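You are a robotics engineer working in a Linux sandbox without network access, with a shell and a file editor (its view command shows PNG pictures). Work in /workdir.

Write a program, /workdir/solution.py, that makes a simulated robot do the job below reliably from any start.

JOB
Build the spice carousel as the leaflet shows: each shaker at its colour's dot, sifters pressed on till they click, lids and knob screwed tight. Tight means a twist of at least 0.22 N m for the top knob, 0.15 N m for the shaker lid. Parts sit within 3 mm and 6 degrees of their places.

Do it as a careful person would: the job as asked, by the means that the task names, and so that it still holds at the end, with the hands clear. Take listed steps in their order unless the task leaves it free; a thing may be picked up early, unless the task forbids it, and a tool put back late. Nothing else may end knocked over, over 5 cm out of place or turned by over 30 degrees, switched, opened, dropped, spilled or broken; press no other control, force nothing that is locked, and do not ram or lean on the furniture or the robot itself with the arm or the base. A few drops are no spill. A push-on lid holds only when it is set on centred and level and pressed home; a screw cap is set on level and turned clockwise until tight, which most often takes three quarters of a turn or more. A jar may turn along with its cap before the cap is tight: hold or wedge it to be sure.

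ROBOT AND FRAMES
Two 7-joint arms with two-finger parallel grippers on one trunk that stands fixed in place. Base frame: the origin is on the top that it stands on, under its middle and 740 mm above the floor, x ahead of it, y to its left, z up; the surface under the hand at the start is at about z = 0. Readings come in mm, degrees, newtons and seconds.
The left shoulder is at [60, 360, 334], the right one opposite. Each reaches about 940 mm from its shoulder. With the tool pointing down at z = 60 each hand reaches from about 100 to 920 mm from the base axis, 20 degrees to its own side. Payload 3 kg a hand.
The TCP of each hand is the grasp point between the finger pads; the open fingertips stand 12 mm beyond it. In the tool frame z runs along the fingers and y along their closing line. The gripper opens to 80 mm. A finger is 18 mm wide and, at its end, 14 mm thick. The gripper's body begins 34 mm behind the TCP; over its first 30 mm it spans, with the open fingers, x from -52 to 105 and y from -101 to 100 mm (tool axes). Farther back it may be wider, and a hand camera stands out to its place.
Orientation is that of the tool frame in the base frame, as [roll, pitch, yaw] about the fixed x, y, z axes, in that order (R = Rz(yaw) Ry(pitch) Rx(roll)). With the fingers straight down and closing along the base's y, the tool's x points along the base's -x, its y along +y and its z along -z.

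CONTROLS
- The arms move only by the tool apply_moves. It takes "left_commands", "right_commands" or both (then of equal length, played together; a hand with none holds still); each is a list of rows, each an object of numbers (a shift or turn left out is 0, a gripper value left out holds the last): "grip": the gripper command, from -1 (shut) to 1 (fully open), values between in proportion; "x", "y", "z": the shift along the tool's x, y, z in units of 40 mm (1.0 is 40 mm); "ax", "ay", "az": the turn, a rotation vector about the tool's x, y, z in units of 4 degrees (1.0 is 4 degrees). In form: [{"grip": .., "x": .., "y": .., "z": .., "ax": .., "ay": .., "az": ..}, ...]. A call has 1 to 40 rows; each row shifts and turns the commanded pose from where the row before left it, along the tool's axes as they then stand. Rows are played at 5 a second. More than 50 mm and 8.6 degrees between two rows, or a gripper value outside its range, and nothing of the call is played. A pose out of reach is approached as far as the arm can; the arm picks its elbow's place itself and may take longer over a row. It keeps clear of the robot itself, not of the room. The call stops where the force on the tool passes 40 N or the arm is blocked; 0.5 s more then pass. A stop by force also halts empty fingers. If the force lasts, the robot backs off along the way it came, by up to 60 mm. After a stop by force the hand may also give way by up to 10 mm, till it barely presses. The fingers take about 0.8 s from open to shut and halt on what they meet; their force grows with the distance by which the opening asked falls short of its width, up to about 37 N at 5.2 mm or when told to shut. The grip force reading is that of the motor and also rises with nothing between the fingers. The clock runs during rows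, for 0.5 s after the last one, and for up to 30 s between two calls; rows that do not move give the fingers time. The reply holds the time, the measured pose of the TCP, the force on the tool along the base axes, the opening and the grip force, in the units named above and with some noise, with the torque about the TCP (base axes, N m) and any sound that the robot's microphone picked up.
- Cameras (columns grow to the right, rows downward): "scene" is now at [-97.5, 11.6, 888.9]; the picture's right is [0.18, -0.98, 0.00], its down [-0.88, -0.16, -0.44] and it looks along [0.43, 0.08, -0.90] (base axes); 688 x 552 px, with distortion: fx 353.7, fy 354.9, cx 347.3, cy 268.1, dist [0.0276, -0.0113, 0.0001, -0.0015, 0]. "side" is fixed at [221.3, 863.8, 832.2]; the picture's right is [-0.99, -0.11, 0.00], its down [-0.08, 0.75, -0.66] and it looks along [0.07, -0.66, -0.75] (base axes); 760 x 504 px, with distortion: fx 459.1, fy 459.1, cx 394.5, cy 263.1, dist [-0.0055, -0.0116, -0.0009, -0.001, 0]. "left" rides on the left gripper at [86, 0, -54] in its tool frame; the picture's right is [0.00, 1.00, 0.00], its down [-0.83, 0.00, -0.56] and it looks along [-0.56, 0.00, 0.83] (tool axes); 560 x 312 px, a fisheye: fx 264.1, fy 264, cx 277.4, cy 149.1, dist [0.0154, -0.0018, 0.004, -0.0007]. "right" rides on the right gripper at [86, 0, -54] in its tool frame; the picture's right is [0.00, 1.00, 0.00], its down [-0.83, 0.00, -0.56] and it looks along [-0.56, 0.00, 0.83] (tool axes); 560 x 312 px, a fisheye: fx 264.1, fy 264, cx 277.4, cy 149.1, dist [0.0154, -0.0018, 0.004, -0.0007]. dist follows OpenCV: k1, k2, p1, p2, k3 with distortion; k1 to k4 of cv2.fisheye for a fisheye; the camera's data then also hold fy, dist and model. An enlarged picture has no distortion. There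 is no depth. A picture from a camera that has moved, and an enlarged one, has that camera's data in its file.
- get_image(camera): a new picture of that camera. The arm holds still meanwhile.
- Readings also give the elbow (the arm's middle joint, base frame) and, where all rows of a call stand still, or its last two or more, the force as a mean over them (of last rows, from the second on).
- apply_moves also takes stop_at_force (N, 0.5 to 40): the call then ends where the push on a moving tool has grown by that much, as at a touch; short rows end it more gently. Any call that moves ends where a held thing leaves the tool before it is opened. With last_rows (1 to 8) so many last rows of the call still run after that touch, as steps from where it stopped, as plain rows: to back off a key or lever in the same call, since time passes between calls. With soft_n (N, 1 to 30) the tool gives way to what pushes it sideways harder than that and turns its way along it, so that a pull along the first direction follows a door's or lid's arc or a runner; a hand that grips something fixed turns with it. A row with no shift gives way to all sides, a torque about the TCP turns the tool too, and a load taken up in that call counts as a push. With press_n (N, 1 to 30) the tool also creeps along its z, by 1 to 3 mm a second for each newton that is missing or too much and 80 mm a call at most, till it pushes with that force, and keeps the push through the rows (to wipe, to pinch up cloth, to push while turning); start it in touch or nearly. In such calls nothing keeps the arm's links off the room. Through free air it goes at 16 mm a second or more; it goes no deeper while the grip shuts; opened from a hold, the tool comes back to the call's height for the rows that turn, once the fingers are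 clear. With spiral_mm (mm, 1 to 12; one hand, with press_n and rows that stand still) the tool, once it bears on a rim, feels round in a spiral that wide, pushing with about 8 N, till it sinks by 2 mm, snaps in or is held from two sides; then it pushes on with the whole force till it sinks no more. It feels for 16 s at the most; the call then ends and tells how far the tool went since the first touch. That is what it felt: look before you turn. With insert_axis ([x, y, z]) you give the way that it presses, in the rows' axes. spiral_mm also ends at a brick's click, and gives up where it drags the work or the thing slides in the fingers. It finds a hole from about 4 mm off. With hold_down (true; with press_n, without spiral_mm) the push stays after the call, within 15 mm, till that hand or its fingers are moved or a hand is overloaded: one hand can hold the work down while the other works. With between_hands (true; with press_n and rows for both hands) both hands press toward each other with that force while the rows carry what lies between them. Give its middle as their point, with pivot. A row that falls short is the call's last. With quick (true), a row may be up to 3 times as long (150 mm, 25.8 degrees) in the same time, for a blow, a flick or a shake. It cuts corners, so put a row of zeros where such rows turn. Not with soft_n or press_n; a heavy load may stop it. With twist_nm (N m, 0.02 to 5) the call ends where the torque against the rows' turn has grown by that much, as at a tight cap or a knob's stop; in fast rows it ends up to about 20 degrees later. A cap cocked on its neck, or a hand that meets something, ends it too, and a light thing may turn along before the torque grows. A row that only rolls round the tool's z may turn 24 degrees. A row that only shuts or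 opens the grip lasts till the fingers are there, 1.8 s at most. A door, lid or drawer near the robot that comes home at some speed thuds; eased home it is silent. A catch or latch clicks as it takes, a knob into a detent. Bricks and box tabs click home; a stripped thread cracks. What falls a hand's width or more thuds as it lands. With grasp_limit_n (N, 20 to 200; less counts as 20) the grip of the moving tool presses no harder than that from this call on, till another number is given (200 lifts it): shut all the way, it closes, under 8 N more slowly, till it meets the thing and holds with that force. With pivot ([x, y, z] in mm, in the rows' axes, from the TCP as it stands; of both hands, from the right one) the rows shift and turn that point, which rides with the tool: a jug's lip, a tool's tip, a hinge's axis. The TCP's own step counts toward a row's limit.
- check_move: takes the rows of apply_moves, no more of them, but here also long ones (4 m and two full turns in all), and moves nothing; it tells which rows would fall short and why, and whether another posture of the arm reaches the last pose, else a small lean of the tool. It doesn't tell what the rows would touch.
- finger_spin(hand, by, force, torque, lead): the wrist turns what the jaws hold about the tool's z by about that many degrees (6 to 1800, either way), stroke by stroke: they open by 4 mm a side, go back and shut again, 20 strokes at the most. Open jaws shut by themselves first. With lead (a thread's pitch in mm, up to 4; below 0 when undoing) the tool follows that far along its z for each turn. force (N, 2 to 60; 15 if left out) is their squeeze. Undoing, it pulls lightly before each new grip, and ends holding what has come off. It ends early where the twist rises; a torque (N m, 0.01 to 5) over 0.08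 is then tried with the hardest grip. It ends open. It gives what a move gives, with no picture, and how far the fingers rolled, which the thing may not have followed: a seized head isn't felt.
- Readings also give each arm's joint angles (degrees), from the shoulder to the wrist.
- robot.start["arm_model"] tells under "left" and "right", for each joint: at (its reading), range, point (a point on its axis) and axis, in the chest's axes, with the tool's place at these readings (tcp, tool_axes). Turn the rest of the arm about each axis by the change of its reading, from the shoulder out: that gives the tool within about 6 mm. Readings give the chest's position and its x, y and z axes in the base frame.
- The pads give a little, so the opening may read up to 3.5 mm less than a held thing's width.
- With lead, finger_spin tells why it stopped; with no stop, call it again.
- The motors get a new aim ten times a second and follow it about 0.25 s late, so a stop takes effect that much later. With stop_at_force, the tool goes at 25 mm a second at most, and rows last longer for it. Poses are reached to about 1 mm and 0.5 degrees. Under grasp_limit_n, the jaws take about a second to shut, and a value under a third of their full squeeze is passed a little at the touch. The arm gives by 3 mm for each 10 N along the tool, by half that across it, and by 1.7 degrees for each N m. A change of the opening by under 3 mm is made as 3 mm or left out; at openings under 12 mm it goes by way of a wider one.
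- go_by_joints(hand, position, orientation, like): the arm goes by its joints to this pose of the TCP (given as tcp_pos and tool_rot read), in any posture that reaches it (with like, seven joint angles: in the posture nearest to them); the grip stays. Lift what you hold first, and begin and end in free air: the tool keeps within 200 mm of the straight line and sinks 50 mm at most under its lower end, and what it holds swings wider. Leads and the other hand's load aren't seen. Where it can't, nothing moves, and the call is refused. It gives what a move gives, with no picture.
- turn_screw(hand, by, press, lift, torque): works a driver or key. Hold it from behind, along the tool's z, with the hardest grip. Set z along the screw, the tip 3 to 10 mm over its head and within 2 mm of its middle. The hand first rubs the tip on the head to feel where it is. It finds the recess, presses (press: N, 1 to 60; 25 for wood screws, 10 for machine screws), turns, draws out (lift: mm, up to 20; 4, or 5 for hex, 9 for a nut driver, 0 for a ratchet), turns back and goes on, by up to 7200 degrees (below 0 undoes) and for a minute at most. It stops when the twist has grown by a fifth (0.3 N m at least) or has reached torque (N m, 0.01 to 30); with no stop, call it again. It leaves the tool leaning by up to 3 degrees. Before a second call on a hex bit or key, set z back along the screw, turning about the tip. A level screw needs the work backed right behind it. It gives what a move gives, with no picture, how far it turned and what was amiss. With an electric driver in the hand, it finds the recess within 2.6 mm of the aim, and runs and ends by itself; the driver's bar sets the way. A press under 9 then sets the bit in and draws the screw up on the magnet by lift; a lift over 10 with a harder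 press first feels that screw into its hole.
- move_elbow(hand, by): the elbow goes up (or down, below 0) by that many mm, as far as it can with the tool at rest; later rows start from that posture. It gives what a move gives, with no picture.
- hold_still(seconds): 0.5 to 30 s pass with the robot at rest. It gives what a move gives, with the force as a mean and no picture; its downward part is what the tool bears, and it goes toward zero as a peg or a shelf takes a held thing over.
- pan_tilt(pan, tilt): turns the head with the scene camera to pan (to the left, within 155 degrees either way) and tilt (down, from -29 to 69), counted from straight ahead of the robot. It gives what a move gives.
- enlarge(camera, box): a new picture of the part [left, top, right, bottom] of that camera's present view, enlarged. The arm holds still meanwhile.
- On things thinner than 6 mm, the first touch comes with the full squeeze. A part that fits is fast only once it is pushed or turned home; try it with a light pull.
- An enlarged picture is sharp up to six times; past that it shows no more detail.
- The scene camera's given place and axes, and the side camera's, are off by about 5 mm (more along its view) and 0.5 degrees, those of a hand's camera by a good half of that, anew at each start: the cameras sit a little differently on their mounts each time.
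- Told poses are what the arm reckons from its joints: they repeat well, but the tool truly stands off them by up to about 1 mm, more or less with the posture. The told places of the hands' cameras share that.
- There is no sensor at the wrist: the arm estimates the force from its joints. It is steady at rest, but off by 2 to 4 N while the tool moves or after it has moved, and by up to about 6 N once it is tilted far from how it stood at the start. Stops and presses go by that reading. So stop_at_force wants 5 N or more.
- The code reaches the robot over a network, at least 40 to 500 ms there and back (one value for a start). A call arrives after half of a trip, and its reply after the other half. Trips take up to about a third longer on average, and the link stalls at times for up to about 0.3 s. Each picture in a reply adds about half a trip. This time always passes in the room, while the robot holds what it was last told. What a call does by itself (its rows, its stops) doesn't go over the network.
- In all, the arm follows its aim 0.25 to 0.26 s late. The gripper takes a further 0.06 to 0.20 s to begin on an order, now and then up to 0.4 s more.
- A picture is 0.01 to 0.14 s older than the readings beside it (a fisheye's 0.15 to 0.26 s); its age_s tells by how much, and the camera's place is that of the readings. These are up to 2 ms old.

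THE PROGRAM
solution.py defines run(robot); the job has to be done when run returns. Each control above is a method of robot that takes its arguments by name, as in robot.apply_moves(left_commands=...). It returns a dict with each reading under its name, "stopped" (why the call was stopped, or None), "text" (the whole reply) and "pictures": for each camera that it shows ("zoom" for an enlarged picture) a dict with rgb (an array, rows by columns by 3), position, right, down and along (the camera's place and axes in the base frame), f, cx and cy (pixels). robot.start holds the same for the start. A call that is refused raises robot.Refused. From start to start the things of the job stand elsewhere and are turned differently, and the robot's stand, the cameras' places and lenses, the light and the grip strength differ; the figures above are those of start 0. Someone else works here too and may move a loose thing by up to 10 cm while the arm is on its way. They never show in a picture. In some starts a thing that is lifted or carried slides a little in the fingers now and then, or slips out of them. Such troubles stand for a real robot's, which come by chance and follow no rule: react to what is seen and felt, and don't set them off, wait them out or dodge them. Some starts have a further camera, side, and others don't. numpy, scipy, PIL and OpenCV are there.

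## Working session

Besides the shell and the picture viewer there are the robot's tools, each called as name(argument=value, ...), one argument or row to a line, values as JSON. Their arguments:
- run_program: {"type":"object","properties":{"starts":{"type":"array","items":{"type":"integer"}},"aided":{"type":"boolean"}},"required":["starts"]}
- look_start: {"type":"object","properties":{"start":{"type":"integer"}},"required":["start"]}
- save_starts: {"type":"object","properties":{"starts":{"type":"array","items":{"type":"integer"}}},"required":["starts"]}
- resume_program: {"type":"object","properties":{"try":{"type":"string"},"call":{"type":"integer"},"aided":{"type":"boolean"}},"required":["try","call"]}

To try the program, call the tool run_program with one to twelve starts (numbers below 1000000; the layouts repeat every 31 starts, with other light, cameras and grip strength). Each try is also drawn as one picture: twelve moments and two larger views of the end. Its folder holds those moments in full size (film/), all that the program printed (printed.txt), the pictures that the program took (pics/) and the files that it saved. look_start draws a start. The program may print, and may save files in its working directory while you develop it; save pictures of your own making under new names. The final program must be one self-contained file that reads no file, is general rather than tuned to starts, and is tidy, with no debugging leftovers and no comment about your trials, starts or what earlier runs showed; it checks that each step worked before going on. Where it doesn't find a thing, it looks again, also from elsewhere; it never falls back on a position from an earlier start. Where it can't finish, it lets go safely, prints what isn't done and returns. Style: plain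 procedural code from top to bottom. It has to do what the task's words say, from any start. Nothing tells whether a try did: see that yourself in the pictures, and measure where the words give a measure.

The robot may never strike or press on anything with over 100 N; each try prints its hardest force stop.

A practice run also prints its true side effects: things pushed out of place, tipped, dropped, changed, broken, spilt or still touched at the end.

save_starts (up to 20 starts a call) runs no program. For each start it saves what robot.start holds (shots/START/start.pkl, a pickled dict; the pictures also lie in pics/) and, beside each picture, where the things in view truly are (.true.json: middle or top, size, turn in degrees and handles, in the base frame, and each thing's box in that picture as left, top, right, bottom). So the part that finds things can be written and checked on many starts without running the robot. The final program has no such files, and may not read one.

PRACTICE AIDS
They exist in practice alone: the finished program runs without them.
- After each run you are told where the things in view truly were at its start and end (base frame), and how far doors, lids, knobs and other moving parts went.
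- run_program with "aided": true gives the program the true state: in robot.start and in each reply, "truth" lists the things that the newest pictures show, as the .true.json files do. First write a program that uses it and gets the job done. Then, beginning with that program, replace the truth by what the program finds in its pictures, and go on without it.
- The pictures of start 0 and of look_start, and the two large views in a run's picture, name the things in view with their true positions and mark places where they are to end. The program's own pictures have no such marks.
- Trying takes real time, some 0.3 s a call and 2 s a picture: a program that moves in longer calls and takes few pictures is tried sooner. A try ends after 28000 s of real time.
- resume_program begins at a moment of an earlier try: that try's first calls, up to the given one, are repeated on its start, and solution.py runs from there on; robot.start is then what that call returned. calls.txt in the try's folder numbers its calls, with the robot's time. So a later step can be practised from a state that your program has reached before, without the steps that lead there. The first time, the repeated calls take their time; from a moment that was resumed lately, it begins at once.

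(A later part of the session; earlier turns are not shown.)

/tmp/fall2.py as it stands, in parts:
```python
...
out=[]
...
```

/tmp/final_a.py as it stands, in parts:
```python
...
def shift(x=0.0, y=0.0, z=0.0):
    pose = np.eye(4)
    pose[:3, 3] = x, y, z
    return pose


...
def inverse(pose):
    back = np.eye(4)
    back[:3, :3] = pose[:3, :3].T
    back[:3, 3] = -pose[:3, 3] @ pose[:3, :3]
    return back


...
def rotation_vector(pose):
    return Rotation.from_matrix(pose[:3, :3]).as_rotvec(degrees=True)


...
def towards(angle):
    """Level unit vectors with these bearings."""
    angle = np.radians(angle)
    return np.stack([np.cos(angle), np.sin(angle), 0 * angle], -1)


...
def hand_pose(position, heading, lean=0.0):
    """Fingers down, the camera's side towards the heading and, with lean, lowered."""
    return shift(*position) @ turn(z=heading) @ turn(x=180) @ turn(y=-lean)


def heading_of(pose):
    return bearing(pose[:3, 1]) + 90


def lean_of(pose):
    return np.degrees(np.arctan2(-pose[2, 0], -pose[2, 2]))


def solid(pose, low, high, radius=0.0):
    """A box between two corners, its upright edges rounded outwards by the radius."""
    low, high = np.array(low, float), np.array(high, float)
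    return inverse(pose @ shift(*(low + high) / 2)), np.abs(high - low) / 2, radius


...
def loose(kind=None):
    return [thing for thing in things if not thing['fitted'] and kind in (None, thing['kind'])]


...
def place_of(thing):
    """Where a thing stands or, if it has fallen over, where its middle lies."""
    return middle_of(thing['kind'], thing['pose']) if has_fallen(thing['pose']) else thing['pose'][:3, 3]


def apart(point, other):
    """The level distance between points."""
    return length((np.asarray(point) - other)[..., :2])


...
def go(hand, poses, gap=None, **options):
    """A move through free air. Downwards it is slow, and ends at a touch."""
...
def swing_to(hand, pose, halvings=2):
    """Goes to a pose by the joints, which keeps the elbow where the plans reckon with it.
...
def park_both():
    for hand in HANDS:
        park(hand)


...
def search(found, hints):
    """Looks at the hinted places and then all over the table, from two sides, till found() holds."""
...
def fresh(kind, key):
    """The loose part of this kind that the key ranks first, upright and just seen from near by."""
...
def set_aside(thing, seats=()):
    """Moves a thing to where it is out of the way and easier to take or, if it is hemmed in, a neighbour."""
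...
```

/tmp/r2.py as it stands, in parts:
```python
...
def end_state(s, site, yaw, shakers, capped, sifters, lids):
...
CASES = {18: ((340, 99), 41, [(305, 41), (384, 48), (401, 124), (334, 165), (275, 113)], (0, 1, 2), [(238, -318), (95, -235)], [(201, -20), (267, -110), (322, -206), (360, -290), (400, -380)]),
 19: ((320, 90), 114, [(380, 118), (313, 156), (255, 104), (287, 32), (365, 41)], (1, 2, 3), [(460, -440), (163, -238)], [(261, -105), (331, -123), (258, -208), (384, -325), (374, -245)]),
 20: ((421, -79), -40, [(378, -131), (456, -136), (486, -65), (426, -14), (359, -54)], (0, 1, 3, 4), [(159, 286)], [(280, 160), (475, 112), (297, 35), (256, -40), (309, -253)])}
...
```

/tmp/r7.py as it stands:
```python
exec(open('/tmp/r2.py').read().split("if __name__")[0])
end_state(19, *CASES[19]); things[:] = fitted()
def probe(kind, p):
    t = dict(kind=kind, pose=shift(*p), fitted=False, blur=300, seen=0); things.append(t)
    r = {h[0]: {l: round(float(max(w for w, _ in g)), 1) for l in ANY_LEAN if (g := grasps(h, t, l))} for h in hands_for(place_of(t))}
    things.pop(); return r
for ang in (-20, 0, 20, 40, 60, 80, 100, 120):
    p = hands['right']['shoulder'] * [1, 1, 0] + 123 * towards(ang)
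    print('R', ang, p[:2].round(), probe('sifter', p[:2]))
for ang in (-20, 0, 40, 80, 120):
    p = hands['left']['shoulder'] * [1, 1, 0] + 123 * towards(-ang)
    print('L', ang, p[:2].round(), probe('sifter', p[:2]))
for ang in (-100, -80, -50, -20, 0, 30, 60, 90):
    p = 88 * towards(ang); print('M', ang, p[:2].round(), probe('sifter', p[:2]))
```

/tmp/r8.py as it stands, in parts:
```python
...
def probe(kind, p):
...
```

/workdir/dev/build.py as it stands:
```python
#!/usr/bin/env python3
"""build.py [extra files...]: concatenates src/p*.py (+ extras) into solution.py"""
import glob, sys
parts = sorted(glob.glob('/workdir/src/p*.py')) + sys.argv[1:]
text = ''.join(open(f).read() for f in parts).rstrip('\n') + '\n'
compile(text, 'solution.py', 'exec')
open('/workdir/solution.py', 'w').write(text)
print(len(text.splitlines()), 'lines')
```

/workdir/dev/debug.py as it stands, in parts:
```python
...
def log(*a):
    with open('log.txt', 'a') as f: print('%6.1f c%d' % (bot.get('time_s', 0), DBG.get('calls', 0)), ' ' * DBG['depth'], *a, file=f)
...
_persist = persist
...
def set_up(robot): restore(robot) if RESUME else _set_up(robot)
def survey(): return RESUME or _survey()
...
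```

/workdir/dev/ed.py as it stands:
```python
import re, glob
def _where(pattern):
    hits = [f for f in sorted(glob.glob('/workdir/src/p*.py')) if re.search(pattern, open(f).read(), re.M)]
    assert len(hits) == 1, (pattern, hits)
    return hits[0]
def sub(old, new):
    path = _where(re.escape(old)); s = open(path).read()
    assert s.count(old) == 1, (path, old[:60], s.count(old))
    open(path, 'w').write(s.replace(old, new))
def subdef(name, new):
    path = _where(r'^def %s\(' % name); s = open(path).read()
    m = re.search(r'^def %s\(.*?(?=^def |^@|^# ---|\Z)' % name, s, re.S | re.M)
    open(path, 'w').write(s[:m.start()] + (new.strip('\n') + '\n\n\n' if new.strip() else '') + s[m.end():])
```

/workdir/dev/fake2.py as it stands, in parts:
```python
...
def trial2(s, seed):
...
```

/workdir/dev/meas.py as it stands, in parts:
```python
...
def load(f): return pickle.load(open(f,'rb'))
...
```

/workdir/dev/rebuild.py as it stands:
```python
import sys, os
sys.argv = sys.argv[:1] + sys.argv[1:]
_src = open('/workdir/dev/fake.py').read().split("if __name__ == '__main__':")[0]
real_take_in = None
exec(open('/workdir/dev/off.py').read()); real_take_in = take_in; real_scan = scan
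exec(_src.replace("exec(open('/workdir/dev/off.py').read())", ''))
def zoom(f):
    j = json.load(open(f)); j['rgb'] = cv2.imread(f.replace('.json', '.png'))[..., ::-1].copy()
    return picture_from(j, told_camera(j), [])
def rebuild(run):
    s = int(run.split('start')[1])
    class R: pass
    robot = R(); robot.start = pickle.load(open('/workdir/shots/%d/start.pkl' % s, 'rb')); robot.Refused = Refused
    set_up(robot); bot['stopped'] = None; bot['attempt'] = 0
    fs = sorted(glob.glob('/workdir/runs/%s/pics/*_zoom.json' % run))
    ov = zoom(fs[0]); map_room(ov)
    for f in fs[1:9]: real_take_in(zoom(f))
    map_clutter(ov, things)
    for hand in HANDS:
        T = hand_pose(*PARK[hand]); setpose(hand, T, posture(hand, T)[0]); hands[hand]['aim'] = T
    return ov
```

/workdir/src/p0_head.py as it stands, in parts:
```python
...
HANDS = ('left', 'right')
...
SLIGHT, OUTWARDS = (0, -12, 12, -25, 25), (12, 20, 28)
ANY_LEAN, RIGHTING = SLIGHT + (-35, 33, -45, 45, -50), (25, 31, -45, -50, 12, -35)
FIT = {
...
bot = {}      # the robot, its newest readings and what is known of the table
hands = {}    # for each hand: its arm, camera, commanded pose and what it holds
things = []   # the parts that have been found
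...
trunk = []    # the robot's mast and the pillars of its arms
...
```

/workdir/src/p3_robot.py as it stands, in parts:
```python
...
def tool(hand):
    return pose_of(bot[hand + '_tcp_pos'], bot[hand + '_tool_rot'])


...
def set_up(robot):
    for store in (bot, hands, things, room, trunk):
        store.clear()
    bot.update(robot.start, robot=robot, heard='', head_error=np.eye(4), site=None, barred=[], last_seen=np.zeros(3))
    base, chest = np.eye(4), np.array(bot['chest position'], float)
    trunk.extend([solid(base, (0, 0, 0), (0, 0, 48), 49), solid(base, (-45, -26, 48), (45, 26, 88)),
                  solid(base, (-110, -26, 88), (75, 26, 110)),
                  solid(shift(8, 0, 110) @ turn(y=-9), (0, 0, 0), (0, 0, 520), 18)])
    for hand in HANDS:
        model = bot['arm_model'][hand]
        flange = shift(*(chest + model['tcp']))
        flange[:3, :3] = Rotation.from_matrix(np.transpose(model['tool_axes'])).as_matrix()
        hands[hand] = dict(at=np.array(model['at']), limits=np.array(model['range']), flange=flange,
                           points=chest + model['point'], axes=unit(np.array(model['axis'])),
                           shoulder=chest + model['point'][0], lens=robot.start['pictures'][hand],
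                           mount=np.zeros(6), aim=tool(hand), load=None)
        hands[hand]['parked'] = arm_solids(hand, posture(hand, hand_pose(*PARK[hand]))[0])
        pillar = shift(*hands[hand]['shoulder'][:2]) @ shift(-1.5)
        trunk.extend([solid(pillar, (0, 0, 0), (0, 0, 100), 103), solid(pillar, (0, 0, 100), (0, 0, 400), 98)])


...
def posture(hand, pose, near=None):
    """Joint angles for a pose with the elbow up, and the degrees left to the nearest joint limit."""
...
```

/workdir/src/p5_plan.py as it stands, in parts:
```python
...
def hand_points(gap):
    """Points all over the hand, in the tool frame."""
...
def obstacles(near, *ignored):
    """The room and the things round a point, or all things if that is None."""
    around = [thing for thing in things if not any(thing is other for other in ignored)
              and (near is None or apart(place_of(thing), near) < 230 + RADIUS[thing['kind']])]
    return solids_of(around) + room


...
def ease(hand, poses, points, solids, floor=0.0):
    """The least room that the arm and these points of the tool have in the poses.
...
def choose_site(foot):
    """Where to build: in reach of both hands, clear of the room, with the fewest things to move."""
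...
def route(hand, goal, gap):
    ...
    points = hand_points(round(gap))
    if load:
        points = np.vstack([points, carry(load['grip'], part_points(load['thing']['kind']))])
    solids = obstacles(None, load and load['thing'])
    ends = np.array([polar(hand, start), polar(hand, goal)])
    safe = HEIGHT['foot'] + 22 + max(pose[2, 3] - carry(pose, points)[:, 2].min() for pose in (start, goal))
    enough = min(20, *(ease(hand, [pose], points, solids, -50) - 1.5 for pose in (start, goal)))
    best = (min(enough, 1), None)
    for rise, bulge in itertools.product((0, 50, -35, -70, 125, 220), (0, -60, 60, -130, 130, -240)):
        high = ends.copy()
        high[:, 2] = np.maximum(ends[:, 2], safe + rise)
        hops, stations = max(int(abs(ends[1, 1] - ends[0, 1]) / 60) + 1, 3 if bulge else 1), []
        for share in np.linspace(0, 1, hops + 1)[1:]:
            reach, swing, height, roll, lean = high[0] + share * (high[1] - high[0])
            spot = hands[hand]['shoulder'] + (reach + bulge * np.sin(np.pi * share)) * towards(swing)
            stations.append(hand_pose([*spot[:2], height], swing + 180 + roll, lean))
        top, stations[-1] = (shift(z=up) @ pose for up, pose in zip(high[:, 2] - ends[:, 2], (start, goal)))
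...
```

```bash
cd /workdir; for s in 18 19 20; do d=$(ls -d runs/*_start$s | tail -1); echo == $d; sed -n '/ near /,$p' $d/log.txt | cut -c1-210 | head -32; done
```

```text
== runs/046_start18
 189.1 c106  near 130.69345699866392 [  92.9 -233.5    0.1]
 189.1 c106  set_aside sifter (92.9 -233.5 0.1 y0.0 t0.0)
 189.1 c106   plan_carry -> sifter [  92.9 -233.5    0.1] ('left', '(93.6 -229.6 16.5 h80.0 l33.0)', '(260.0 -180.0 0.0 y0.0 t0.0)')
 189.1 c106   take left sifter
 207.2 c112    !! travel Setback('the left arm finds no way')
 207.2 c112  recover 
 222.3 c121  take_in -> e032 sifter(237,-317) sifter(142,-81) sifter(155,-155) sifter(93,-234) sifter(25,-113) lid(266,-111) | 20 loose
 222.3 c121  near 130.7112356777635 [  93.1 -233.6    0.1]
 222.3 c121  set_aside sifter (93.1 -233.6 0.1 y0.0 t0.0)
 222.3 c121   plan_carry -> sifter [  93.1 -233.6    0.1] None
 222.3 c121   plan_carry -> sifter [ 155.1 -154.6    0.3] ('left', '(156.5 -150.9 16.5 h70.0 l33.0)', '(260.0 -180.0 0.0 y0.0 t0.0)')
 222.3 c121   take left sifter
 246.9 c128    locate -> e033 sifter (155.8 -155.1 -0.5 y0.0 t0.0) was (155.1 -154.6 0.3 y0.0 t0.0) w 0.82
 252.9 c131    fit_in_hand -> e034 sifter reach 3 shift [0.3 0.  0.1] turn [ 0.   0.2 -0. ] w 0.89
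 252.9 c131   take -> (157.0 -151.6 16.2 h70.1 l33.0) F[-1.5, 0.5, 1.6] M[0.13, -0.1, -0.03] gap 34.6
 255.2 c132   put_down left [ 260. -180.]
 262.0 c136    fit_in_hand -> e035 sifter reach 2 shift [0.3 0.  0.3] turn [-0.  1. -0.] w 0.68
 262.0 c136    fit_in_hand -> e036 sifter reach 12 shift [-6.4 -0.   4.7] turn [-0.   4.4 -0. ] w 0.56
 271.8 c138      . row 11 (left hand): touch  (259.8 -176.4 16.3 h100.1 l34.1) F [-0.5, 0.7, 2.3] M [0.06, 0.12, -0.02] gap 34.6
 289.0 c148  take_in -> e037 sifter(237,-317) sifter(259,-180) sifter(142,-81) sifter(93,-234) sifter(26,-113) lid(266,-111) | 20 loose
 289.0 c148  near 130.59603971776366 [  93.3 -233.7    0.1]
 289.0 c148  set_aside sifter (93.3 -233.7 0.1 y0.0 t0.0)
 289.0 c148   plan_carry -> sifter [  93.3 -233.7    0.1] ('left', '(94.6 -230.0 16.5 h70.0 l33.0)', '(200.0 -200.0 0.0 y0.0 t0.0)')
 289.0 c148   take left sifter
 311.9 c155    locate -> e038 sifter (93.7 -234.2 -0.4 y0.0 t0.0) was (93.3 -233.7 0.1 y0.0 t0.0) w 0.81
 314.5 c156      .  ["left hand out of reach, approached as far as the arm can: row 1 (row 1: the arm would meet the robot's body; short by 12.0 mm and 0.0 degrees)"] (103.6 -206.4 55.7 h69.7 l33.0) F [-1.0, 1.
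 314.5 c156    !! take Setback('the left hand has not got where it should')
 314.5 c156  recover 
 331.7 c166  take_in -> e039 sifter(259,-180) sifter(237,-317) sifter(142,-81) sifter(93,-234) sifter(25,-113) lid(266,-111) | 20 loose
 331.7 c166  near 130.74716091676757 [  93.2 -233.5    0.1]
 331.7 c166  set_aside sifter (93.2 -233.5 0.1 y0.0 t0.0)
 331.7 c166   plan_carry -> sifter [  93.2 -233.5    0.1] None
== runs/046_start19
 146.9 c93  near 126.22647774608168 [ 186.2 -362.2    0.2]
 146.9 c93  set_aside sifter (186.2 -362.2 0.2 y0.0 t0.0)
 146.9 c93   plan_carry -> sifter [ 186.2 -362.2    0.2] ('right', '(192.2 -362.2 16.3 h180.0 l-50.0)', '(460.0 -460.0 0.0 y0.0 t0.0)')
 146.9 c93   take right sifter
 161.8 c96    locate -> e029 sifter (186.9 -362.1 -0.6 y0.0 t0.0) was (186.2 -362.2 0.2 y0.0 t0.0) w 0.82
 167.1 c99    fit_in_hand -> e030 sifter reach 3 shift [-0.4 -0.   0.7] turn [-0.  -0.5 -0. ] w 0.79
 167.1 c99   take -> (192.3 -361.9 16.2 h179.9 l-50.0) F[0.9, 2.0, -0.3] M[-0.33, 0.51, 0.17] gap 34.8
 168.8 c100   put_down right [ 460. -460.]
 175.4 c104    fit_in_hand -> e031 sifter reach 2 shift [0. 0. 0.] turn [ 0.   0.3 -0. ] w 0.83
 184.1 c106      . row 10 (right hand): touch  (465.7 -461.8 16.4 h159.8 l-49.7) F [-1.4, 1.4, -1.0] M [-0.33, 0.46, 0.1] gap 34.8
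 197.9 c114  swing_to odd left 1 (225.4 -149.6 247.0 h234.8 l-42.0) [ 40.   0.  26. 137.  66.  39.  68.]
 199.1 c116  take_in -> e032 sifter(216,-38) sifter(164,-239) sifter(63,-135) lid(259,-209) lid(332,-125) | 20 loose
 199.1 c116  near 159.76643118159367 [ 164.1 -238.9    0.2]
 199.1 c116  recover 
== runs/046_start20
 219.0 c102  near 122.06697656798461 [157.8 286.8   0.2]
 219.0 c102  set_aside sifter (157.8 286.8 0.2 y0.0 t0.0)
 219.0 c102   plan_carry -> sifter [157.8 286.8   0.2] None
 219.0 c102   plan_carry -> foot [296.3 277.7   1.4] ('right', '(296.3 277.7 128.0 h-50.0 l-0.0)', '(380.0 -60.0 0.0 y0.0 t0.0)')
 219.0 c102   take right foot
 241.7 c108    !! travel Setback('the right arm finds no way')
 241.7 c108  recover 
 255.4 c114  take_in -> e031 foot(296,278) ring(203,423) sifter(158,287) sifter(70,129) lid(279,160) | 20 loose
 255.4 c114  near 122.13483880883246 [157.8 286.7   0.2]
 255.4 c114  set_aside sifter (157.8 286.7 0.2 y0.0 t0.0)
 255.4 c114   plan_carry -> sifter [157.8 286.7   0.2] None
 255.4 c114   plan_carry -> foot [296.3 277.7   1.7] ('right', '(296.3 277.7 128.0 h-10.0 l12.0)', '(380.0 -60.0 0.0 y0.0 t0.0)')
 255.4 c114   take right foot
 279.6 c121    locate -> e032 foot (297.5 278.5 -0.8 y0.0 t0.0) was (296.3 277.7 1.7 y0.0 t0.0) w 0.78
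 286.3 c124    fit_in_hand -> e033 foot reach 3 shift [-0.   0.   0.5] turn [-0.   0.2 -0. ] w 0.75
 286.3 c124   take -> (297.4 278.6 128.7 h-10.0 l11.9) F[2.3, 3.4, 1.4] M[0.0, 0.13, 0.02] gap 10.1
 289.2 c125   put_down right [380. -60.]
 298.4 c129    fit_in_hand -> e034 foot reach 2 shift [0.3 0.  0.3] turn [ 0.  -0.8 -0. ] w 0.71
 309.1 c131      . row 11 (right hand): touch  (378.0 -59.7 129.4 h-10.1 l11.2) F [-1.5, -0.4, -9.6] M [0.08, -0.26, 0.04] gap 10.1
 326.2 c139  take_in -> e035 ring(203,423) sifter(71,130) sifter(158,287) lid(279,160) | 20 loose
 326.2 c139  near 121.98054738124284 [157.8 286.9   0.1]
 326.2 c139  set_aside sifter (157.8 286.9 0.1 y0.0 t0.0)
 326.2 c139   plan_carry -> sifter [157.8 286.9   0.1] ('left', '(162.4 283.0 16.3 h140.0 l-50.0)', '(220.0 20.0 0.0 y0.0 t0.0)')
 326.2 c139   take left sifter
 339.9 c142    locate -> e036 sifter (151.9 292.1 0.2 y0.0 t0.0) was (157.8 286.9 0.1 y0.0 t0.0) w 0.02
 339.9 c142    lose_sight_of sifter [157.8 286.9   0.1]
 339.9 c142    !! take Setback('the sifter is no longer where it was')
 339.9 c142  recover 
 359.8 c152  take_in -> e037 sifter(170,-85) sifter(78,231) sifter(71,129) sifter(82,3) | 20 loose
 359.8 c152  near 231.22923066392633 [ 71.4 128.9  -0. ]
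 359.8 c152  recover 
```

```bash
cd /workdir && cat > dev/probe_near.py <<'E'

def run(robot):
    set_up(robot); survey()
    bot['site'] = choose_site(loose('foot')[0])
    def nearness(t): return min(apart(place_of(t), hands[h]['shoulder']) for h in HANDS)
    def step():
        t = fresh('sifter', nearness); log('near', nearness(t), place_of(t))
        if nearness(t) < 140: set_aside(t)
    for k in range(4): _persist(step)
    _persist(withdraw)
E
python3 dev/build.py dev/debug.py dev/probe_near.py
```

```text
2233 lines
```

run_program(
  starts=[18,20],
)

```text
start 18: the program ran to its end; ended at 254 s after 131 calls; force stops 0; side effects: none; picture: runs/047_start18/film.png
truly, at the start (base frame, mm): carousel foot middle [260.0, 113.0, 79.0], turned -124.0 degrees; glide ring middle [12.0, 98.0, 5.0], turned 101.0 degrees; jar rack middle [320.0, 469.0, 31.0], turned 163.0 degrees; handle sleeve middle [448.0, 218.0, 30.0], turned 15.0 degrees; cumin shaker middle [474.0, -318.0, 42.0], turned -86.0 degrees; chilli shaker middle [374.0, -36.0, 42.0], turned -116.0 degrees; garlic shaker middle [341.0, -388.0, 42.0], turned -2.0 degrees; oregano shaker middle [408.0, -109.0, 42.0], turned 161.0 degrees; paprika shaker middle [394.0, -214.0, 42.0], turned -14.0 degrees; top knob middle [333.0, 261.0, 12.0], turned -99.0 degrees; sifter middle [143.0, -80.0, 5.0], turned 91.0 degrees; shaker lid middle [282.0, -15.0, 12.0], turned -88.0 degrees; sifter middle [26.0, -112.0, 5.0], turned 22.0 degrees; shaker lid middle [267.0, -110.0, 12.0], turned -133.0 degrees; sifter middle [156.0, -154.0, 5.0], turned 86.0 degrees; shaker lid middle [322.0, -206.0, 12.0], turned -90.0 degrees
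truly, at the end (base frame, mm): carousel foot middle [260.0, 113.0, 79.0], turned -124.0 degrees; glide ring middle [12.0, 98.0, 5.0], turned 101.0 degrees; jar rack middle [320.0, 469.0, 31.0], turned 163.0 degrees; handle sleeve middle [448.0, 218.0, 30.0], turned 15.0 degrees; cumin shaker middle [474.0, -318.0, 42.0], turned -86.0 degrees; chilli shaker middle [374.0, -36.0, 42.0], turned -116.0 degrees; garlic shaker middle [341.0, -388.0, 42.0], turned -2.0 degrees; oregano shaker middle [408.0, -109.0, 42.0], turned 161.0 degrees; paprika shaker middle [394.0, -214.0, 42.0], turned -14.0 degrees; top knob middle [333.0, 261.0, 12.0], turned -99.0 degrees; sifter middle [143.0, -80.0, 5.0], turned 91.0 degrees; shaker lid middle [282.0, -15.0, 12.0], turned -88.0 degrees; sifter middle [26.0, -112.0, 5.0], turned 22.0 degrees; shaker lid middle [267.0, -110.0, 12.0], turned -133.0 degrees; sifter middle [156.0, -154.0, 5.0], turned 86.0 degrees; shaker lid middle [322.0, -206.0, 12.0], turned -90.0 degrees

start 20: the program ran to its end; ended at 403 s after 171 calls; force stops 0; side effects: none; picture: runs/047_start20/film.png
truly, at the start (base frame, mm): carousel foot middle [298.0, 278.0, 79.0], turned -97.0 degrees; glide ring middle [203.0, 422.0, 5.0], turned -98.0 degrees; jar rack middle [452.0, 616.0, 31.0], turned 82.0 degrees; handle sleeve middle [400.0, 339.0, 30.0], turned 97.0 degrees; cumin shaker middle [480.0, -138.0, 42.0], turned 9.0 degrees; chilli shaker middle [448.0, 233.0, 42.0], turned 82.0 degrees; garlic shaker middle [451.0, -218.0, 42.0], turned -77.0 degrees; oregano shaker middle [380.0, 110.0, 42.0], turned -117.0 degrees; paprika shaker middle [468.0, 36.0, 42.0], turned -122.0 degrees; top knob middle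 [469.0, 407.0, 12.0], turned -173.0 degrees; sifter middle [159.0, 286.0, 5.0], turned -15.0 degrees; shaker lid middle [280.0, 160.0, 12.0], turned -55.0 degrees; sifter middle [72.0, 129.0, 5.0], turned -132.0 degrees; shaker lid middle [475.0, 112.0, 12.0], turned 143.0 degrees; sifter middle [254.0, -130.0, 5.0], turned -27.0 degrees; shaker lid middle [297.0, 35.0, 12.0], turned 159.0 degrees
truly, at the end (base frame, mm): carousel foot middle [380.0, -58.0, 79.0], turned -97.0 degrees; glide ring middle [203.0, 422.0, 5.0], turned -98.0 degrees; jar rack middle [452.0, 616.0, 31.0], turned 82.0 degrees; handle sleeve middle [400.0, 339.0, 30.0], turned 97.0 degrees; cumin shaker middle [480.0, -138.0, 42.0], turned 9.0 degrees; chilli shaker middle [448.0, 233.0, 42.0], turned 82.0 degrees; garlic shaker middle [451.0, -218.0, 42.0], turned -77.0 degrees; oregano shaker middle [380.0, 110.0, 42.0], turned -117.0 degrees; paprika shaker middle [468.0, 36.0, 42.0], turned -122.0 degrees; top knob middle [469.0, 407.0, 12.0], turned -173.0 degrees; sifter middle [221.0, 19.0, 5.0], turned 124.0 degrees; shaker lid middle [280.0, 160.0, 12.0], turned -55.0 degrees; sifter middle [72.0, 129.0, 5.0], turned -132.0 degrees; shaker lid middle [475.0, 112.0, 12.0], turned 143.0 degrees; sifter middle [254.0, -130.0, 5.0], turned -27.0 degrees; shaker lid middle [297.0, 35.0, 12.0], turned 159.0 degrees
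240 s: the right arm finds no way
```

```bash
cd /workdir; for s in 18 20; do d=$(ls -d runs/*_start$s | tail -1); echo == $d; sed -n '/ near /,$p' $d/log.txt | grep -v "take_in" | cut -c1-230 | head -48; done
```

```text
== runs/047_start18
 188.1 c106  near 130.93449014494777 [  93.2 -233.4    0.1]
 188.1 c106  set_aside sifter (93.2 -233.4 0.1 y0.0 t0.0)
 188.1 c106   plan_carry -> sifter [  93.2 -233.4    0.1] ('right', '(94.3 -227.4 16.3 h260.0 l-50.0)', '(180.0 20.0 0.0 y0.0 t0.0)')
 188.1 c106   take right sifter
 207.5 c109    locate -> e032 sifter (93.5 -233.0 -0.7 y0.0 t0.0) was (93.2 -233.4 0.1 y0.0 t0.0) w 0.77
 213.1 c112    fit_in_hand -> e033 sifter reach 3 shift [-0.7  0.3  0.3] turn [-0.  -0.9 -0. ] w 0.84
 213.1 c112   take -> (94.5 -226.9 16.7 h259.9 l-50.1) F[-1.4, 5.2, -1.5] M[-0.48, -0.22, 0.36] gap 34.8
 215.4 c113   put_down right [180.  20.]
 223.3 c117    fit_in_hand -> e034 sifter reach 2 shift [ 0.  -0.3  0. ] turn [-0. -0.  0.] w 0.76
 232.9 c119      . row 10 (right hand): touch  (184.7 16.0 16.6 h129.8 l-50.0) F [-1.4, -3.1, -1.0] M [0.04, -0.31, -0.03] gap 34.8
 242.2 c125  near 182.39652288403886 [ 237.3 -317.1    0.1]
 245.5 c127  near 182.3974922460657 [ 237.3 -317.1    0.1]
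 248.9 c129  near 182.19075012975057 [ 237.1 -317.2    0.1]
 248.9 c129  recover 
== runs/047_start20
 216.8 c102  near 122.42018836087378 [157.9 286.3   0.2]
 216.8 c102  set_aside sifter (157.9 286.3 0.2 y0.0 t0.0)
 216.8 c102   plan_carry -> sifter [157.9 286.3   0.2] None
 216.8 c102   plan_carry -> foot [296.4 277.5   1.4] ('right', '(296.4 277.5 128.0 h-50.0 l-0.0)', '(380.0 -60.0 0.0 y0.0 t0.0)')
 216.8 c102   take right foot
 239.5 c108    !! travel Setback('the right arm finds no way')
 239.5 c108  recover 
 252.2 c114  near 122.5455588326397 [158.  286.3   0.2]
 252.2 c114  set_aside sifter (158.0 286.3 0.2 y0.0 t0.0)
 252.2 c114   plan_carry -> sifter [158.  286.3   0.2] None
 252.2 c114   plan_carry -> foot [296.3 277.5   1.4] ('right', '(296.3 277.5 128.0 h-10.0 l12.0)', '(380.0 -60.0 0.0 y0.0 t0.0)')
 252.2 c114   take right foot
 275.4 c121    locate -> e032 foot (299.4 277.9 0.7 y0.0 t0.0) was (296.3 277.5 1.4 y0.0 t0.0) w 0.73
 281.9 c124    fit_in_hand -> e033 foot reach 3 shift [-1.8 -0.   1. ] turn [ 0.   0.4 -0. ] w 0.75
 281.9 c124   take -> (299.4 277.7 128.3 h-10.2 l12.2) F[-1.5, 1.7, 1.8] M[0.18, -0.23, 0.06] gap 10.1
 285.6 c125   put_down right [380. -60.]
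 294.0 c129    fit_in_hand -> e034 foot reach 2 shift [ 0.2  0.1 -0.8] turn [-0.   1.1  0. ] w 0.75
 304.2 c131      . row 10 (right hand): touch  (384.0 -60.1 129.9 h-10.4 l13.5) F [-0.7, 0.0, -12.0] M [0.1, 0.01, 0.02] gap 10.1
 323.2 c139  near 122.30246697196503 [157.8 286.3   0.2]
 323.2 c139  set_aside sifter (157.8 286.3 0.2 y0.0 t0.0)
 323.2 c139   plan_carry -> sifter [157.8 286.3   0.2] ('left', '(162.4 282.4 16.3 h140.0 l-50.0)', '(220.0 20.0 0.0 y0.0 t0.0)')
 323.2 c139   take left sifter
 336.7 c142    locate -> e036 sifter (158.6 286.5 -0.7 y0.0 t0.0) was (157.8 286.3 0.2 y0.0 t0.0) w 0.81
 343.8 c145    fit_in_hand -> e037 sifter reach 3 shift [-0.8 -0.1  0.4] turn [ 0.  -0.4 -0. ] w 0.74
 343.8 c145   take -> (163.2 282.5 16.6 h140.0 l-50.0) F[3.0, -1.6, 4.1] M[0.01, -0.14, -0.12] gap 35.1
 346.8 c146   put_down left [220.  20.]
 357.7 c150    fit_in_hand -> e038 sifter reach 2 shift [0.1 0.2 0.1] turn [-0.   1.2  0. ] w 0.75
 368.1 c152      . row 10 (left hand): touch  (219.5 25.9 16.7 h-80.0 l-48.6) F [-3.6, 1.9, -1.0] M [-0.4, -0.28, 0.44] gap 34.9
 390.0 c163  near 231.18209251090215 [ 71.4 128.9  -0. ]
 393.8 c165  near 231.1746371394575 [ 71.4 128.9  -0. ]
 393.8 c165  recover 
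```

```bash
cd /workdir && python3 dev/build.py && export OMP_NUM_THREADS=1 OPENBLAS_NUM_THREADS=1; 
(for a in rack:18:2 foot:19:3 ring:20:4 sleeve:18:5 knob:19:6 shaker:20:7 lid:18:8 sifter:19:9; do echo -n "${a%%:*} "; B=${a%%:*} timeout 400 python3 dev/fake2.py ${a#*:} 2>&1 | tail -1; done > /tmp/f1 &
for a in rack:20:12 foot:18:13 ring:19:14 sleeve:20:15 knob:18:16 shaker:19:17 lid:20:18 sifter:20:19; do echo -n "${a%%:*} "; B=${a%%:*} timeout 400 python3 dev/fake2.py ${a#*:} 2>&1 | tail -1; done > /tmp/f2; wait); cat /tmp/f1 /tmp/f2 | cut -c1-400
```

```text
2122 lines
Still running in the background as job /tmp/bash_jobs.1000/c712d88e138e (pid 12320).
```

```bash
cat /tmp/f1 /tmp/f2 | cut -c1-420; ls /tmp/bash_jobs.1000/c712d88e138e; pgrep -af fake2
```

```text
rack 18 2 DUE sifter [array([  41., -239.])] 220s site [320.  80.] near [('rack', [272, -374]), ('sifter', [150, -261]), ('sifter', [41, -239])] moves 4 {'no clear way for the right hand': 1, 'no way to take the sifter': 12} []
foot 19 3 ok 62s site [360. 120.] near [('foot', [208, 278])] moves 5 {} []
ring 20 4 ok 118s site [ 460. -120.] near [('ring', [114, 240])] moves 9 {} []
sleeve 18 5 DUE ring [array([ 14., -97.])] 44s site [340.  80.] near [('sleeve', [170, 317]), ('sifter', [31, -241])] moves 25 {'no clear way for the right hand': 1, 'no clear way for the left hand': 23} []
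knob 19 6 ok 122s site [372. 158.] near [('knob', [135, -264])] moves 10 {} []
shaker 20 7 ok 78s site [420. -80.] near [('shaker', [181, 415]), ('sifter', [195, 339])] moves 5 {} []
lid sifter 19 9 DUE sifter [array([  34., -240.])] 232s site [320. 100.] near [('sifter', [98, -243]), ('sifter', [34, -240])] moves 6 {'no clear way for the right hand': 2, 'no way to take the sifter': 10} []
rack 20 12 ok 205s site [380. 120.] near [('rack', [195, 195]), ('sifter', [155, 438])] moves 20 {'no clear way for the left hand': 8} []
foot 18 13 DUE sifter [array([ 150., -444.]), array([ 460., -460.]), array([ 348., -497.])] 157s site [320.  20.] near [('foot', [181, -242]), ('sifter', [150, -444])] moves 8 {'no clear way for the left hand': 2, 'no way to take the sifter': 12} []
ring 19 14 ok 136s site [340. 100.] near [('ring', [123, 245]), ('sifter', [94, -230]), ('sifter', [181, -338])] moves 9 {'no clear way for the left hand': 2} []
sleeve 20 15 ok 101s site [ 440. -100.] near [('sleeve', [165, 307]), ('ring', [133, 469])] moves 9 {} []
knob 18 16 ok 119s site [340. 120.] near [('knob', [94, 243]), ('rack', [225, 494]), ('sifter', [89, -238])] moves 8 {} []
shaker 19 17 ok 131s site [360. 140.] near [('shaker', [182, 307]), ('sifter', [188, -339])] moves 8 {'no clear way for the left hand': 1} []
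lid 20 18 ok 193s site [360. 140.] near [('lid', [145, -266]), ('ring', [183, 315])] moves 14 {} []
sifter 20 19 ok 130s site [420. -80.] near [('sifter', [115, 250])] moves 8 {} []
pid
rc
stderr
stdout
waiter
```

```bash
cd /workdir && cat > dev/probe_pillar.py <<'E'

import pickle
def long_row(a, b):
    step = inverse(a) @ b
    return dict(zip(('x', 'y', 'z', 'ax', 'ay', 'az'), np.r_[step[:3, 3] / 40, rotation_vector(step) / 4].tolist()))
def run(robot):
    set_up(robot); park_both(); out = []
    owner = hand = 'right'; axis = hands[owner]['shoulder'] * [1, 1, 0]
    for ang, outs in ((100, (50, 60, 70, 80, 90)), (90, (50, 60, 70, 80)), (110, (60, 70, 80)), (-40, (10, 0, -10)), (40, (40, 60, 80))):
        for way in outs:
            base = axis + 123 * towards(ang)
            H = hand_pose(base + [0, 0, 16], way + 180, -50) @ shift(z=-70); H = shift(z=90) @ H
            j, spare = posture(hand, H)
            if spare < 1: print(ang, way, 'no posture', j.round()); continue
            try:
                go(hand, [shift(z=max(0, 230 - tool(hand)[2, 3])) @ tool(hand)]); swing_to(hand, shift(z=60) @ H); go(hand, [H])
            except Exception as e: print(ang, way, e); hands[hand]['aim'] = tool(hand); continue
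            for lean in (-50, -52):
                poses = [hand_pose(base + d * towards(way) + [0, 0, 16.2], way + 180, lean) for d in np.r_[45, 30, 20:-8:-1]]
                rows = [long_row(a, b) for a, b in zip([tool(hand)] + poses, poses)]
                text = robot.check_move(**{hand + '_commands': rows})['text']
                out.append((ang, way, lean, poses, text))
    pickle.dump((out, hands), open('probe.pkl', 'wb'))
E
python3 dev/build.py dev/probe_pillar.py
cat > /tmp/r9.py <<'E'
exec(open('/workdir/dev/fake2.py').read().split("if __name__ == '__main__':\n    for a in")[0])
_route = route
def route(hand, goal, gap):
    try: return _route(hand, goal, gap)
    except Setback:
        s = hands[hand]['aim']; load = hands[hand]['load']; pts = hand_points(round(gap))
        f = lambda p: '(%s h%.0f l%.0f)' % (p[:3, 3].round(), heading_of(p), lean_of(p))
        print('NOWAY', hand, load and load['thing']['kind'], f(s), f(goal), [[round(float(ease(hand, [shift(z=u) @ p], pts, obstacles(None, load and load['thing']), -50)), 1) for u in range(0, 260, 35)] for p in (s, goal)], file=sys.stderr)
        raise
trial2(*map(int, sys.argv[1].split(':')))
E
B=sleeve timeout 300 python3 /tmp/r9.py 18:5 2>&1 | cut -c1-260 | head -8
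```

```text
2145 lines
NOWAY right None ([360. 112. 269.] h238 l-25) ([ -92. -115.  247.] h10 l-42) [[40.0, 40.0, 40.0, 40.0, 40.0, 37.9, 28.2, 14.4], [39.5, 36.4, 31.3, 25.9, 20.6, 15.3, 10.0, 7.0]]
NOWAY left ring ([  64. -120.   63.] h155 l-50) ([202.  14. 144.] h110 l-50) [[4.0, 4.0, -9.1, -23.8, -26.5, -27.0, -32.5, -31.5], [33.1, 20.7, 12.0, 10.1, 15.9, 28.0, 40.0, 40.0]]
NOWAY left ring ([  64. -120.   63.] h155 l-50) ([182. -34. 144.] h250 l-50) [[4.0, 4.0, -9.1, -23.8, -26.5, -27.0, -32.5, -31.5], [13.2, 24.7, 22.9, 24.4, 23.2, 23.7, 26.7, 31.8]]
NOWAY left ring ([  64. -120.   63.] h155 l-50) ([ 106. -100.  144.] h180 l-50) [[4.0, 4.0, -9.1, -23.8, -26.5, -27.0, -32.5, -31.5], [13.4, 6.5, 4.4, 4.1, 4.1, 4.1, 4.2, 5.3]]
NOWAY left ring ([  64. -120.   63.] h155 l-50) ([126. -42. 144.] h160 l-50) [[4.0, 4.0, -9.1, -23.8, -26.5, -27.0, -32.5, -31.5], [20.8, 30.4, 25.6, 23.2, 23.0, 23.2, 25.8, 30.7]]
NOWAY left ring ([  64. -120.   63.] h155 l-50) ([436.  -5. 144.] h50 l-50) [[4.0, 4.0, -9.1, -23.8, -26.5, -27.0, -32.5, -31.5], [36.0, 34.3, 20.3, 15.7, 15.7, 15.7, 15.7, 15.7]]
NOWAY left ring ([  64. -120.   63.] h155 l-50) ([534. 462. 144.] h-20 l-50) [[4.0, 4.0, -9.1, -23.8, -26.5, -27.0, -32.5, -31.5], [40.0, 40.0, 40.0, 40.0, 40.0, 40.0, 40.0, 40.0]]
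NOWAY left ring ([  64. -120.   63.] h155 l-50) ([524. 525. 144.] h230 l-50) [[4.0, 4.0, -9.1, -23.8, -26.5, -27.0, -32.5, -31.5], [13.3, 13.3, 13.5, 13.2, 13.2, 13.2, 13.2, 13.2]]
```

run_program(
  starts=[19],
)

```text
start 19: the program ran to its end; ended at 107 s after 97 calls; force stops 0; side effects: none; picture: runs/048_start19/film.png
truly, at the start (base frame, mm): carousel foot middle [320.0, 90.0, 79.0], turned -90.0 degrees; glide ring middle [198.0, 116.0, 5.0], turned 28.0 degrees; jar rack middle [353.0, 441.0, 31.0], turned -132.0 degrees; handle sleeve middle [496.0, 60.0, 30.0], turned 16.0 degrees; cumin shaker middle [541.0, -212.0, 42.0], turned -59.0 degrees; chilli shaker middle [414.0, -50.0, 42.0], turned -113.0 degrees; garlic shaker middle [473.0, -320.0, 42.0], turned -72.0 degrees; oregano shaker middle [459.0, -122.0, 42.0], turned -101.0 degrees; paprika shaker middle [452.0, -217.0, 42.0], turned -93.0 degrees; top knob middle [480.0, 153.0, 12.0], turned -55.0 degrees; sifter middle [214.0, -36.0, 5.0], turned -35.0 degrees; shaker lid middle [314.0, -49.0, 12.0], turned -149.0 degrees; sifter middle [95.0, -11.0, 5.0], turned 121.0 degrees; shaker lid middle [331.0, -123.0, 12.0], turned -118.0 degrees; sifter middle [61.0, -135.0, 5.0], turned -129.0 degrees; shaker lid middle [258.0, -208.0, 12.0], turned -99.0 degrees
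truly, at the end (base frame, mm): carousel foot middle [320.0, 90.0, 79.0], turned -90.0 degrees; glide ring middle [198.0, 116.0, 5.0], turned 28.0 degrees; jar rack middle [353.0, 441.0, 31.0], turned -132.0 degrees; handle sleeve middle [496.0, 60.0, 30.0], turned 16.0 degrees; cumin shaker middle [541.0, -212.0, 42.0], turned -59.0 degrees; chilli shaker middle [414.0, -50.0, 42.0], turned -113.0 degrees; garlic shaker middle [473.0, -320.0, 42.0], turned -72.0 degrees; oregano shaker middle [459.0, -122.0, 42.0], turned -101.0 degrees; paprika shaker middle [452.0, -217.0, 42.0], turned -93.0 degrees; top knob middle [480.0, 153.0, 12.0], turned -55.0 degrees; sifter middle [214.0, -36.0, 5.0], turned -35.0 degrees; shaker lid middle [314.0, -49.0, 12.0], turned -149.0 degrees; sifter middle [95.0, -11.0, 5.0], turned 121.0 degrees; shaker lid middle [331.0, -123.0, 12.0], turned -118.0 degrees; sifter middle [61.0, -135.0, 5.0], turned -129.0 degrees; shaker lid middle [258.0, -208.0, 12.0], turned -99.0 degrees
```

```bash
cd /workdir && cat > /tmp/r10.py <<'E'
exec(open('/tmp/r2.py').read().split("if __name__")[0])
import re
end_state(19, *CASES[19]); things[:] = []
out, H = pickle.load(open(sorted(glob.glob('/workdir/runs/*_start19/probe.pkl'))[-1], 'rb'))
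D = np.r_[45, 30, 20:-8:-1]
for ang, way, lean, poses, text in out:
    m = re.search(r'fall short: row ([\d, ]+) \(row \d+: ([^;]*);', text)
    bad = [int(x) - 1 for x in m.group(1).split(',')] if m else []
    good = [int(D[i]) for i in range(len(D)) if i not in bad]
    model = [int(D[i]) for i in range(len(D)) if ease('right', [poses[i]], hand_points(48.5), [], -50) > 1.5]
    print(ang, way, lean, 'robot', good and (good[0], good[-1]), m and m.group(2)[-20:], 'model', model and (model[0], model[-1]))
E
python3 /tmp/r10.py
```

```text
100 50 -50 robot (45, 12) eet the robot's body model (45, 30)
100 50 -52 robot (45, 11) eet the robot's body model (45, 30)
100 60 -50 robot (45, 3) eet the robot's body model (45, 18)
100 60 -52 robot (45, -1) eet the robot's body model (45, 18)
100 70 -50 robot (45, 4) eet the robot's body model (20, 11)
100 70 -52 robot (45, 0) eet the robot's body model (11, 11)
100 80 -50 robot (45, 3) eet the robot's body model []
100 80 -52 robot (45, 0) eet the robot's body model []
100 90 -50 robot (20, 2) eet the robot's body model []
100 90 -52 robot (13, -2) eet the robot's body model []
90 50 -50 robot (45, 4) eet the robot's body model (45, 17)
90 50 -52 robot (45, 1) eet the robot's body model (45, 17)
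90 60 -50 robot (45, 4) eet the robot's body model (45, 11)
90 60 -52 robot (45, 1) eet the robot's body model (45, 11)
90 70 -50 robot (45, 4) eet the robot's body model (45, 8)
90 70 -52 robot (45, 0) eet the robot's body model (45, 4)
90 80 -50 robot (45, 3) eet the robot's body model (6, 6)
90 80 -52 robot (45, -1) eet the robot's body model []
110 60 -50 robot (45, 11) eet the robot's body model (45, 30)
110 60 -52 robot (45, 11) eet the robot's body model (45, 30)
110 70 -50 robot (45, 1) eet the robot's body model (20, 18)
110 70 -52 robot (45, -2) eet the robot's body model []
110 80 -50 robot (45, 2) eet the robot's body model (11, 11)
110 80 -52 robot (45, -1) eet the robot's body model []
-40 10 -50 robot (45, 7) eet the robot's body model (45, 30)
-40 10 -52 robot (45, 7) eet the robot's body model (45, 30)
-40 0 -50 robot (45, -4) eet the robot's body model (45, 16)
-40 0 -52 robot (45, -4) eet the robot's body model (45, 16)
-40 -10 -50 robot (45, -3) eet the robot's body model (45, 10)
-40 -10 -52 robot (45, -6) eet the robot's body model (45, 10)
40 40 -50 robot (45, 3) eet the robot's body model (45, 3)
40 40 -52 robot (45, -1) eet the robot's body model (45, -1)
40 60 -50 robot (45, 6) eet the robot's body model (45, 7)
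40 60 -52 robot (45, 2) eet the robot's body model (45, 4)
40 80 -50 robot (45, 7) eet the robot's body model (45, 17)
40 80 -52 robot (45, 3) eet the robot's body model (45, 17)
```

```bash
cd /workdir && python3 - <<'E'
exec(open('/workdir/dev/ed.py').read())
sub("""        trunk.extend([solid(pillar, (0, 0, 0), (0, 0, 100), 103), solid(pillar, (0, 0, 100), (0, 0, 400), 98)])""",
"""        trunk.extend([solid(pillar, (0, 0, 0), (0, 0, 400), 95), solid(pillar, (0, 0, 45), (0, 0, 100), 103)])""")
sub("SLIGHT + (-35, 33, -45, 45, -50)", "SLIGHT + (-35, 33, -45, 45, -50, -52)")
sub("(0, 50, -35, -70, 125, 220)", "(0, 50, -35, -70, 125, 220, -110)")
E
python3 /tmp/r10.py | cut -c1-80 | awk '{print $1,$2,$3,$5,$6,$(NF-1),$NF}' | column -c 200; python3 /tmp/r7.py
export OMP_NUM_THREADS=1 OPENBLAS_NUM_THREADS=1; 
(for a in sleeve:18:5 rack:18:2; do echo -n "${a%%:*} "; B=${a%%:*} timeout 270 python3 dev/fake2.py ${a#*:} 2>&1 | tail -1; done > /tmp/f1 &
for a in sifter:19:9 foot:18:13; do echo -n "${a%%:*} "; B=${a%%:*} timeout 270 python3 dev/fake2.py ${a#*:} 2>&1 | tail -1; done > /tmp/f2; wait); cat /tmp/f1 /tmp/f2 | cut -c1-400
```

```text
R -20 [ 176. -402.] {'l': {33: -0.2, -50: 0.3, -52: 0.5}, 'r': {-50: 3.1, -52: 3.2}}
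R 0 [ 183. -360.] {'l': {33: 2.3, -50: 2.5, -52: 2.6}, 'r': {-50: 3.1, -52: 3.2}}
R 20 [ 176. -318.] {'l': {33: 2.5, -50: 2.7, -52: 2.6}, 'r': {-50: 3.1, -52: 3.2}}
R 40 [ 154. -281.] {'l': {33: 2.6, -50: 2.6, -52: 2.6}, 'r': {-50: 3.0, -52: 3.2}}
R 60 [ 122. -254.] {'l': {33: 2.6, -50: 2.5, -52: 2.5}, 'r': {-50: 3.0, -52: 3.2}}
R 80 [  81. -239.] {'l': {33: 2.4, -50: 2.4, -52: 2.4}, 'r': {-50: 2.9, -52: 3.1}}
R 100 [  39. -239.] {'l': {-50: 0.6, -52: 1.9}, 'r': {-50: 1.2, -52: 2.4}}
R 120 [  -1. -254.] {'l': {}, 'r': {-50: 2.8, -52: 3.0}}
L -20 [176. 402.] {'r': {33: -0.2, -50: 0.3, -52: 0.5}, 'l': {-50: 3.1, -52: 3.2}}
L 0 [183. 360.] {'r': {33: 2.5, -50: 2.5, -52: 2.6}, 'l': {-50: 3.1, -52: 3.2}}
L 40 [154. 281.] {'r': {33: 1.6, -50: 0.3, -52: -0.2}, 'l': {-50: 0.5, -52: 0.2}}
L 80 [ 81. 239.] {'r': {33: 2.4, -50: 2.3, -52: 2.4}, 'l': {-50: 2.9, -52: 2.8}}
L 120 [ -1. 253.] {'r': {}, 'l': {-50: 2.8, -52: 3.2}}
M -100 [-15. -87.] {'l': {}, 'r': {-45: -0.1, -50: 2.9, -52: 2.5}}
M -80 [ 15. -87.] {'l': {-50: 2.1, -52: 2.6}, 'r': {-52: -0.2}}
M -50 [ 57. -67.] {'l': {-25: 0.5, 25: 2.8, -35: 3.0, 33: 3.1, -45: 4.0, -50: 4.5, -52: 2.7}, 'r': {-35: 2.6, 33: 2.6, -45: 3.8, -50: 3.9, -52: 2.5}}
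M -20 [ 83. -30.] {'l': {33: 2.0, -45: 1.8, -50: 2.5, -52: 2.7}, 'r': {33: 2.2, -45: 1.5, -50: 2.3, -52: 2.5}}
M 0 [88.  0.] {'r': {33: 1.5, -45: 1.5, -50: 2.0, -52: 2.0}, 'l': {33: 1.5, -45: 1.5, -50: 2.2, -52: 2.3}}
M 30 [76. 44.] {'r': {-25: 0.7, 25: 0.6, -35: 2.3, 33: 2.2, -45: 2.0, -50: 1.6, -52: 0.2}, 'l': {-25: 0.8, 25: 0.7, -35: 2.4, 33: 0.2, -45: 2.1, -50: 1.8, -52: 0.4}}
M 60 [44. 76.] {'r': {-35: 3.4, 33: 2.3, -45: 4.0, -50: 3.1, -52: 0.2}, 'l': {-45: 2.4}}
M 90 [ 0. 88.] {'r': {-50: 2.1, -52: 2.1}, 'l': {-52: 1.4}}
sleeve 18 5 DUE sifter [array([  14., -166.]), array([ 191., -430.])] 214s site [340.  80.] near [('sleeve', [170, 317]), ('sifter', [31, -241])] moves 8 {'no clear way for the right hand': 10, 'no way to take the sifter': 6} []
rack 18 2 ok 110s site [320.  80.] near [('rack', [272, -374]), ('sifter', [150, -261]), ('sifter', [41, -239])] moves 6 {'no clear way for the right hand': 1} []
sifter 19 9 ok 145s site [320. 100.] near [('sifter', [98, -243]), ('sifter', [34, -240])] moves 10 {} []
foot 18 13 ok 101s site [320.  20.] near [('foot', [181, -242]), ('sifter', [150, -444])] moves 10 {'no clear way for the left hand': 1} []bash: column: command not found
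```

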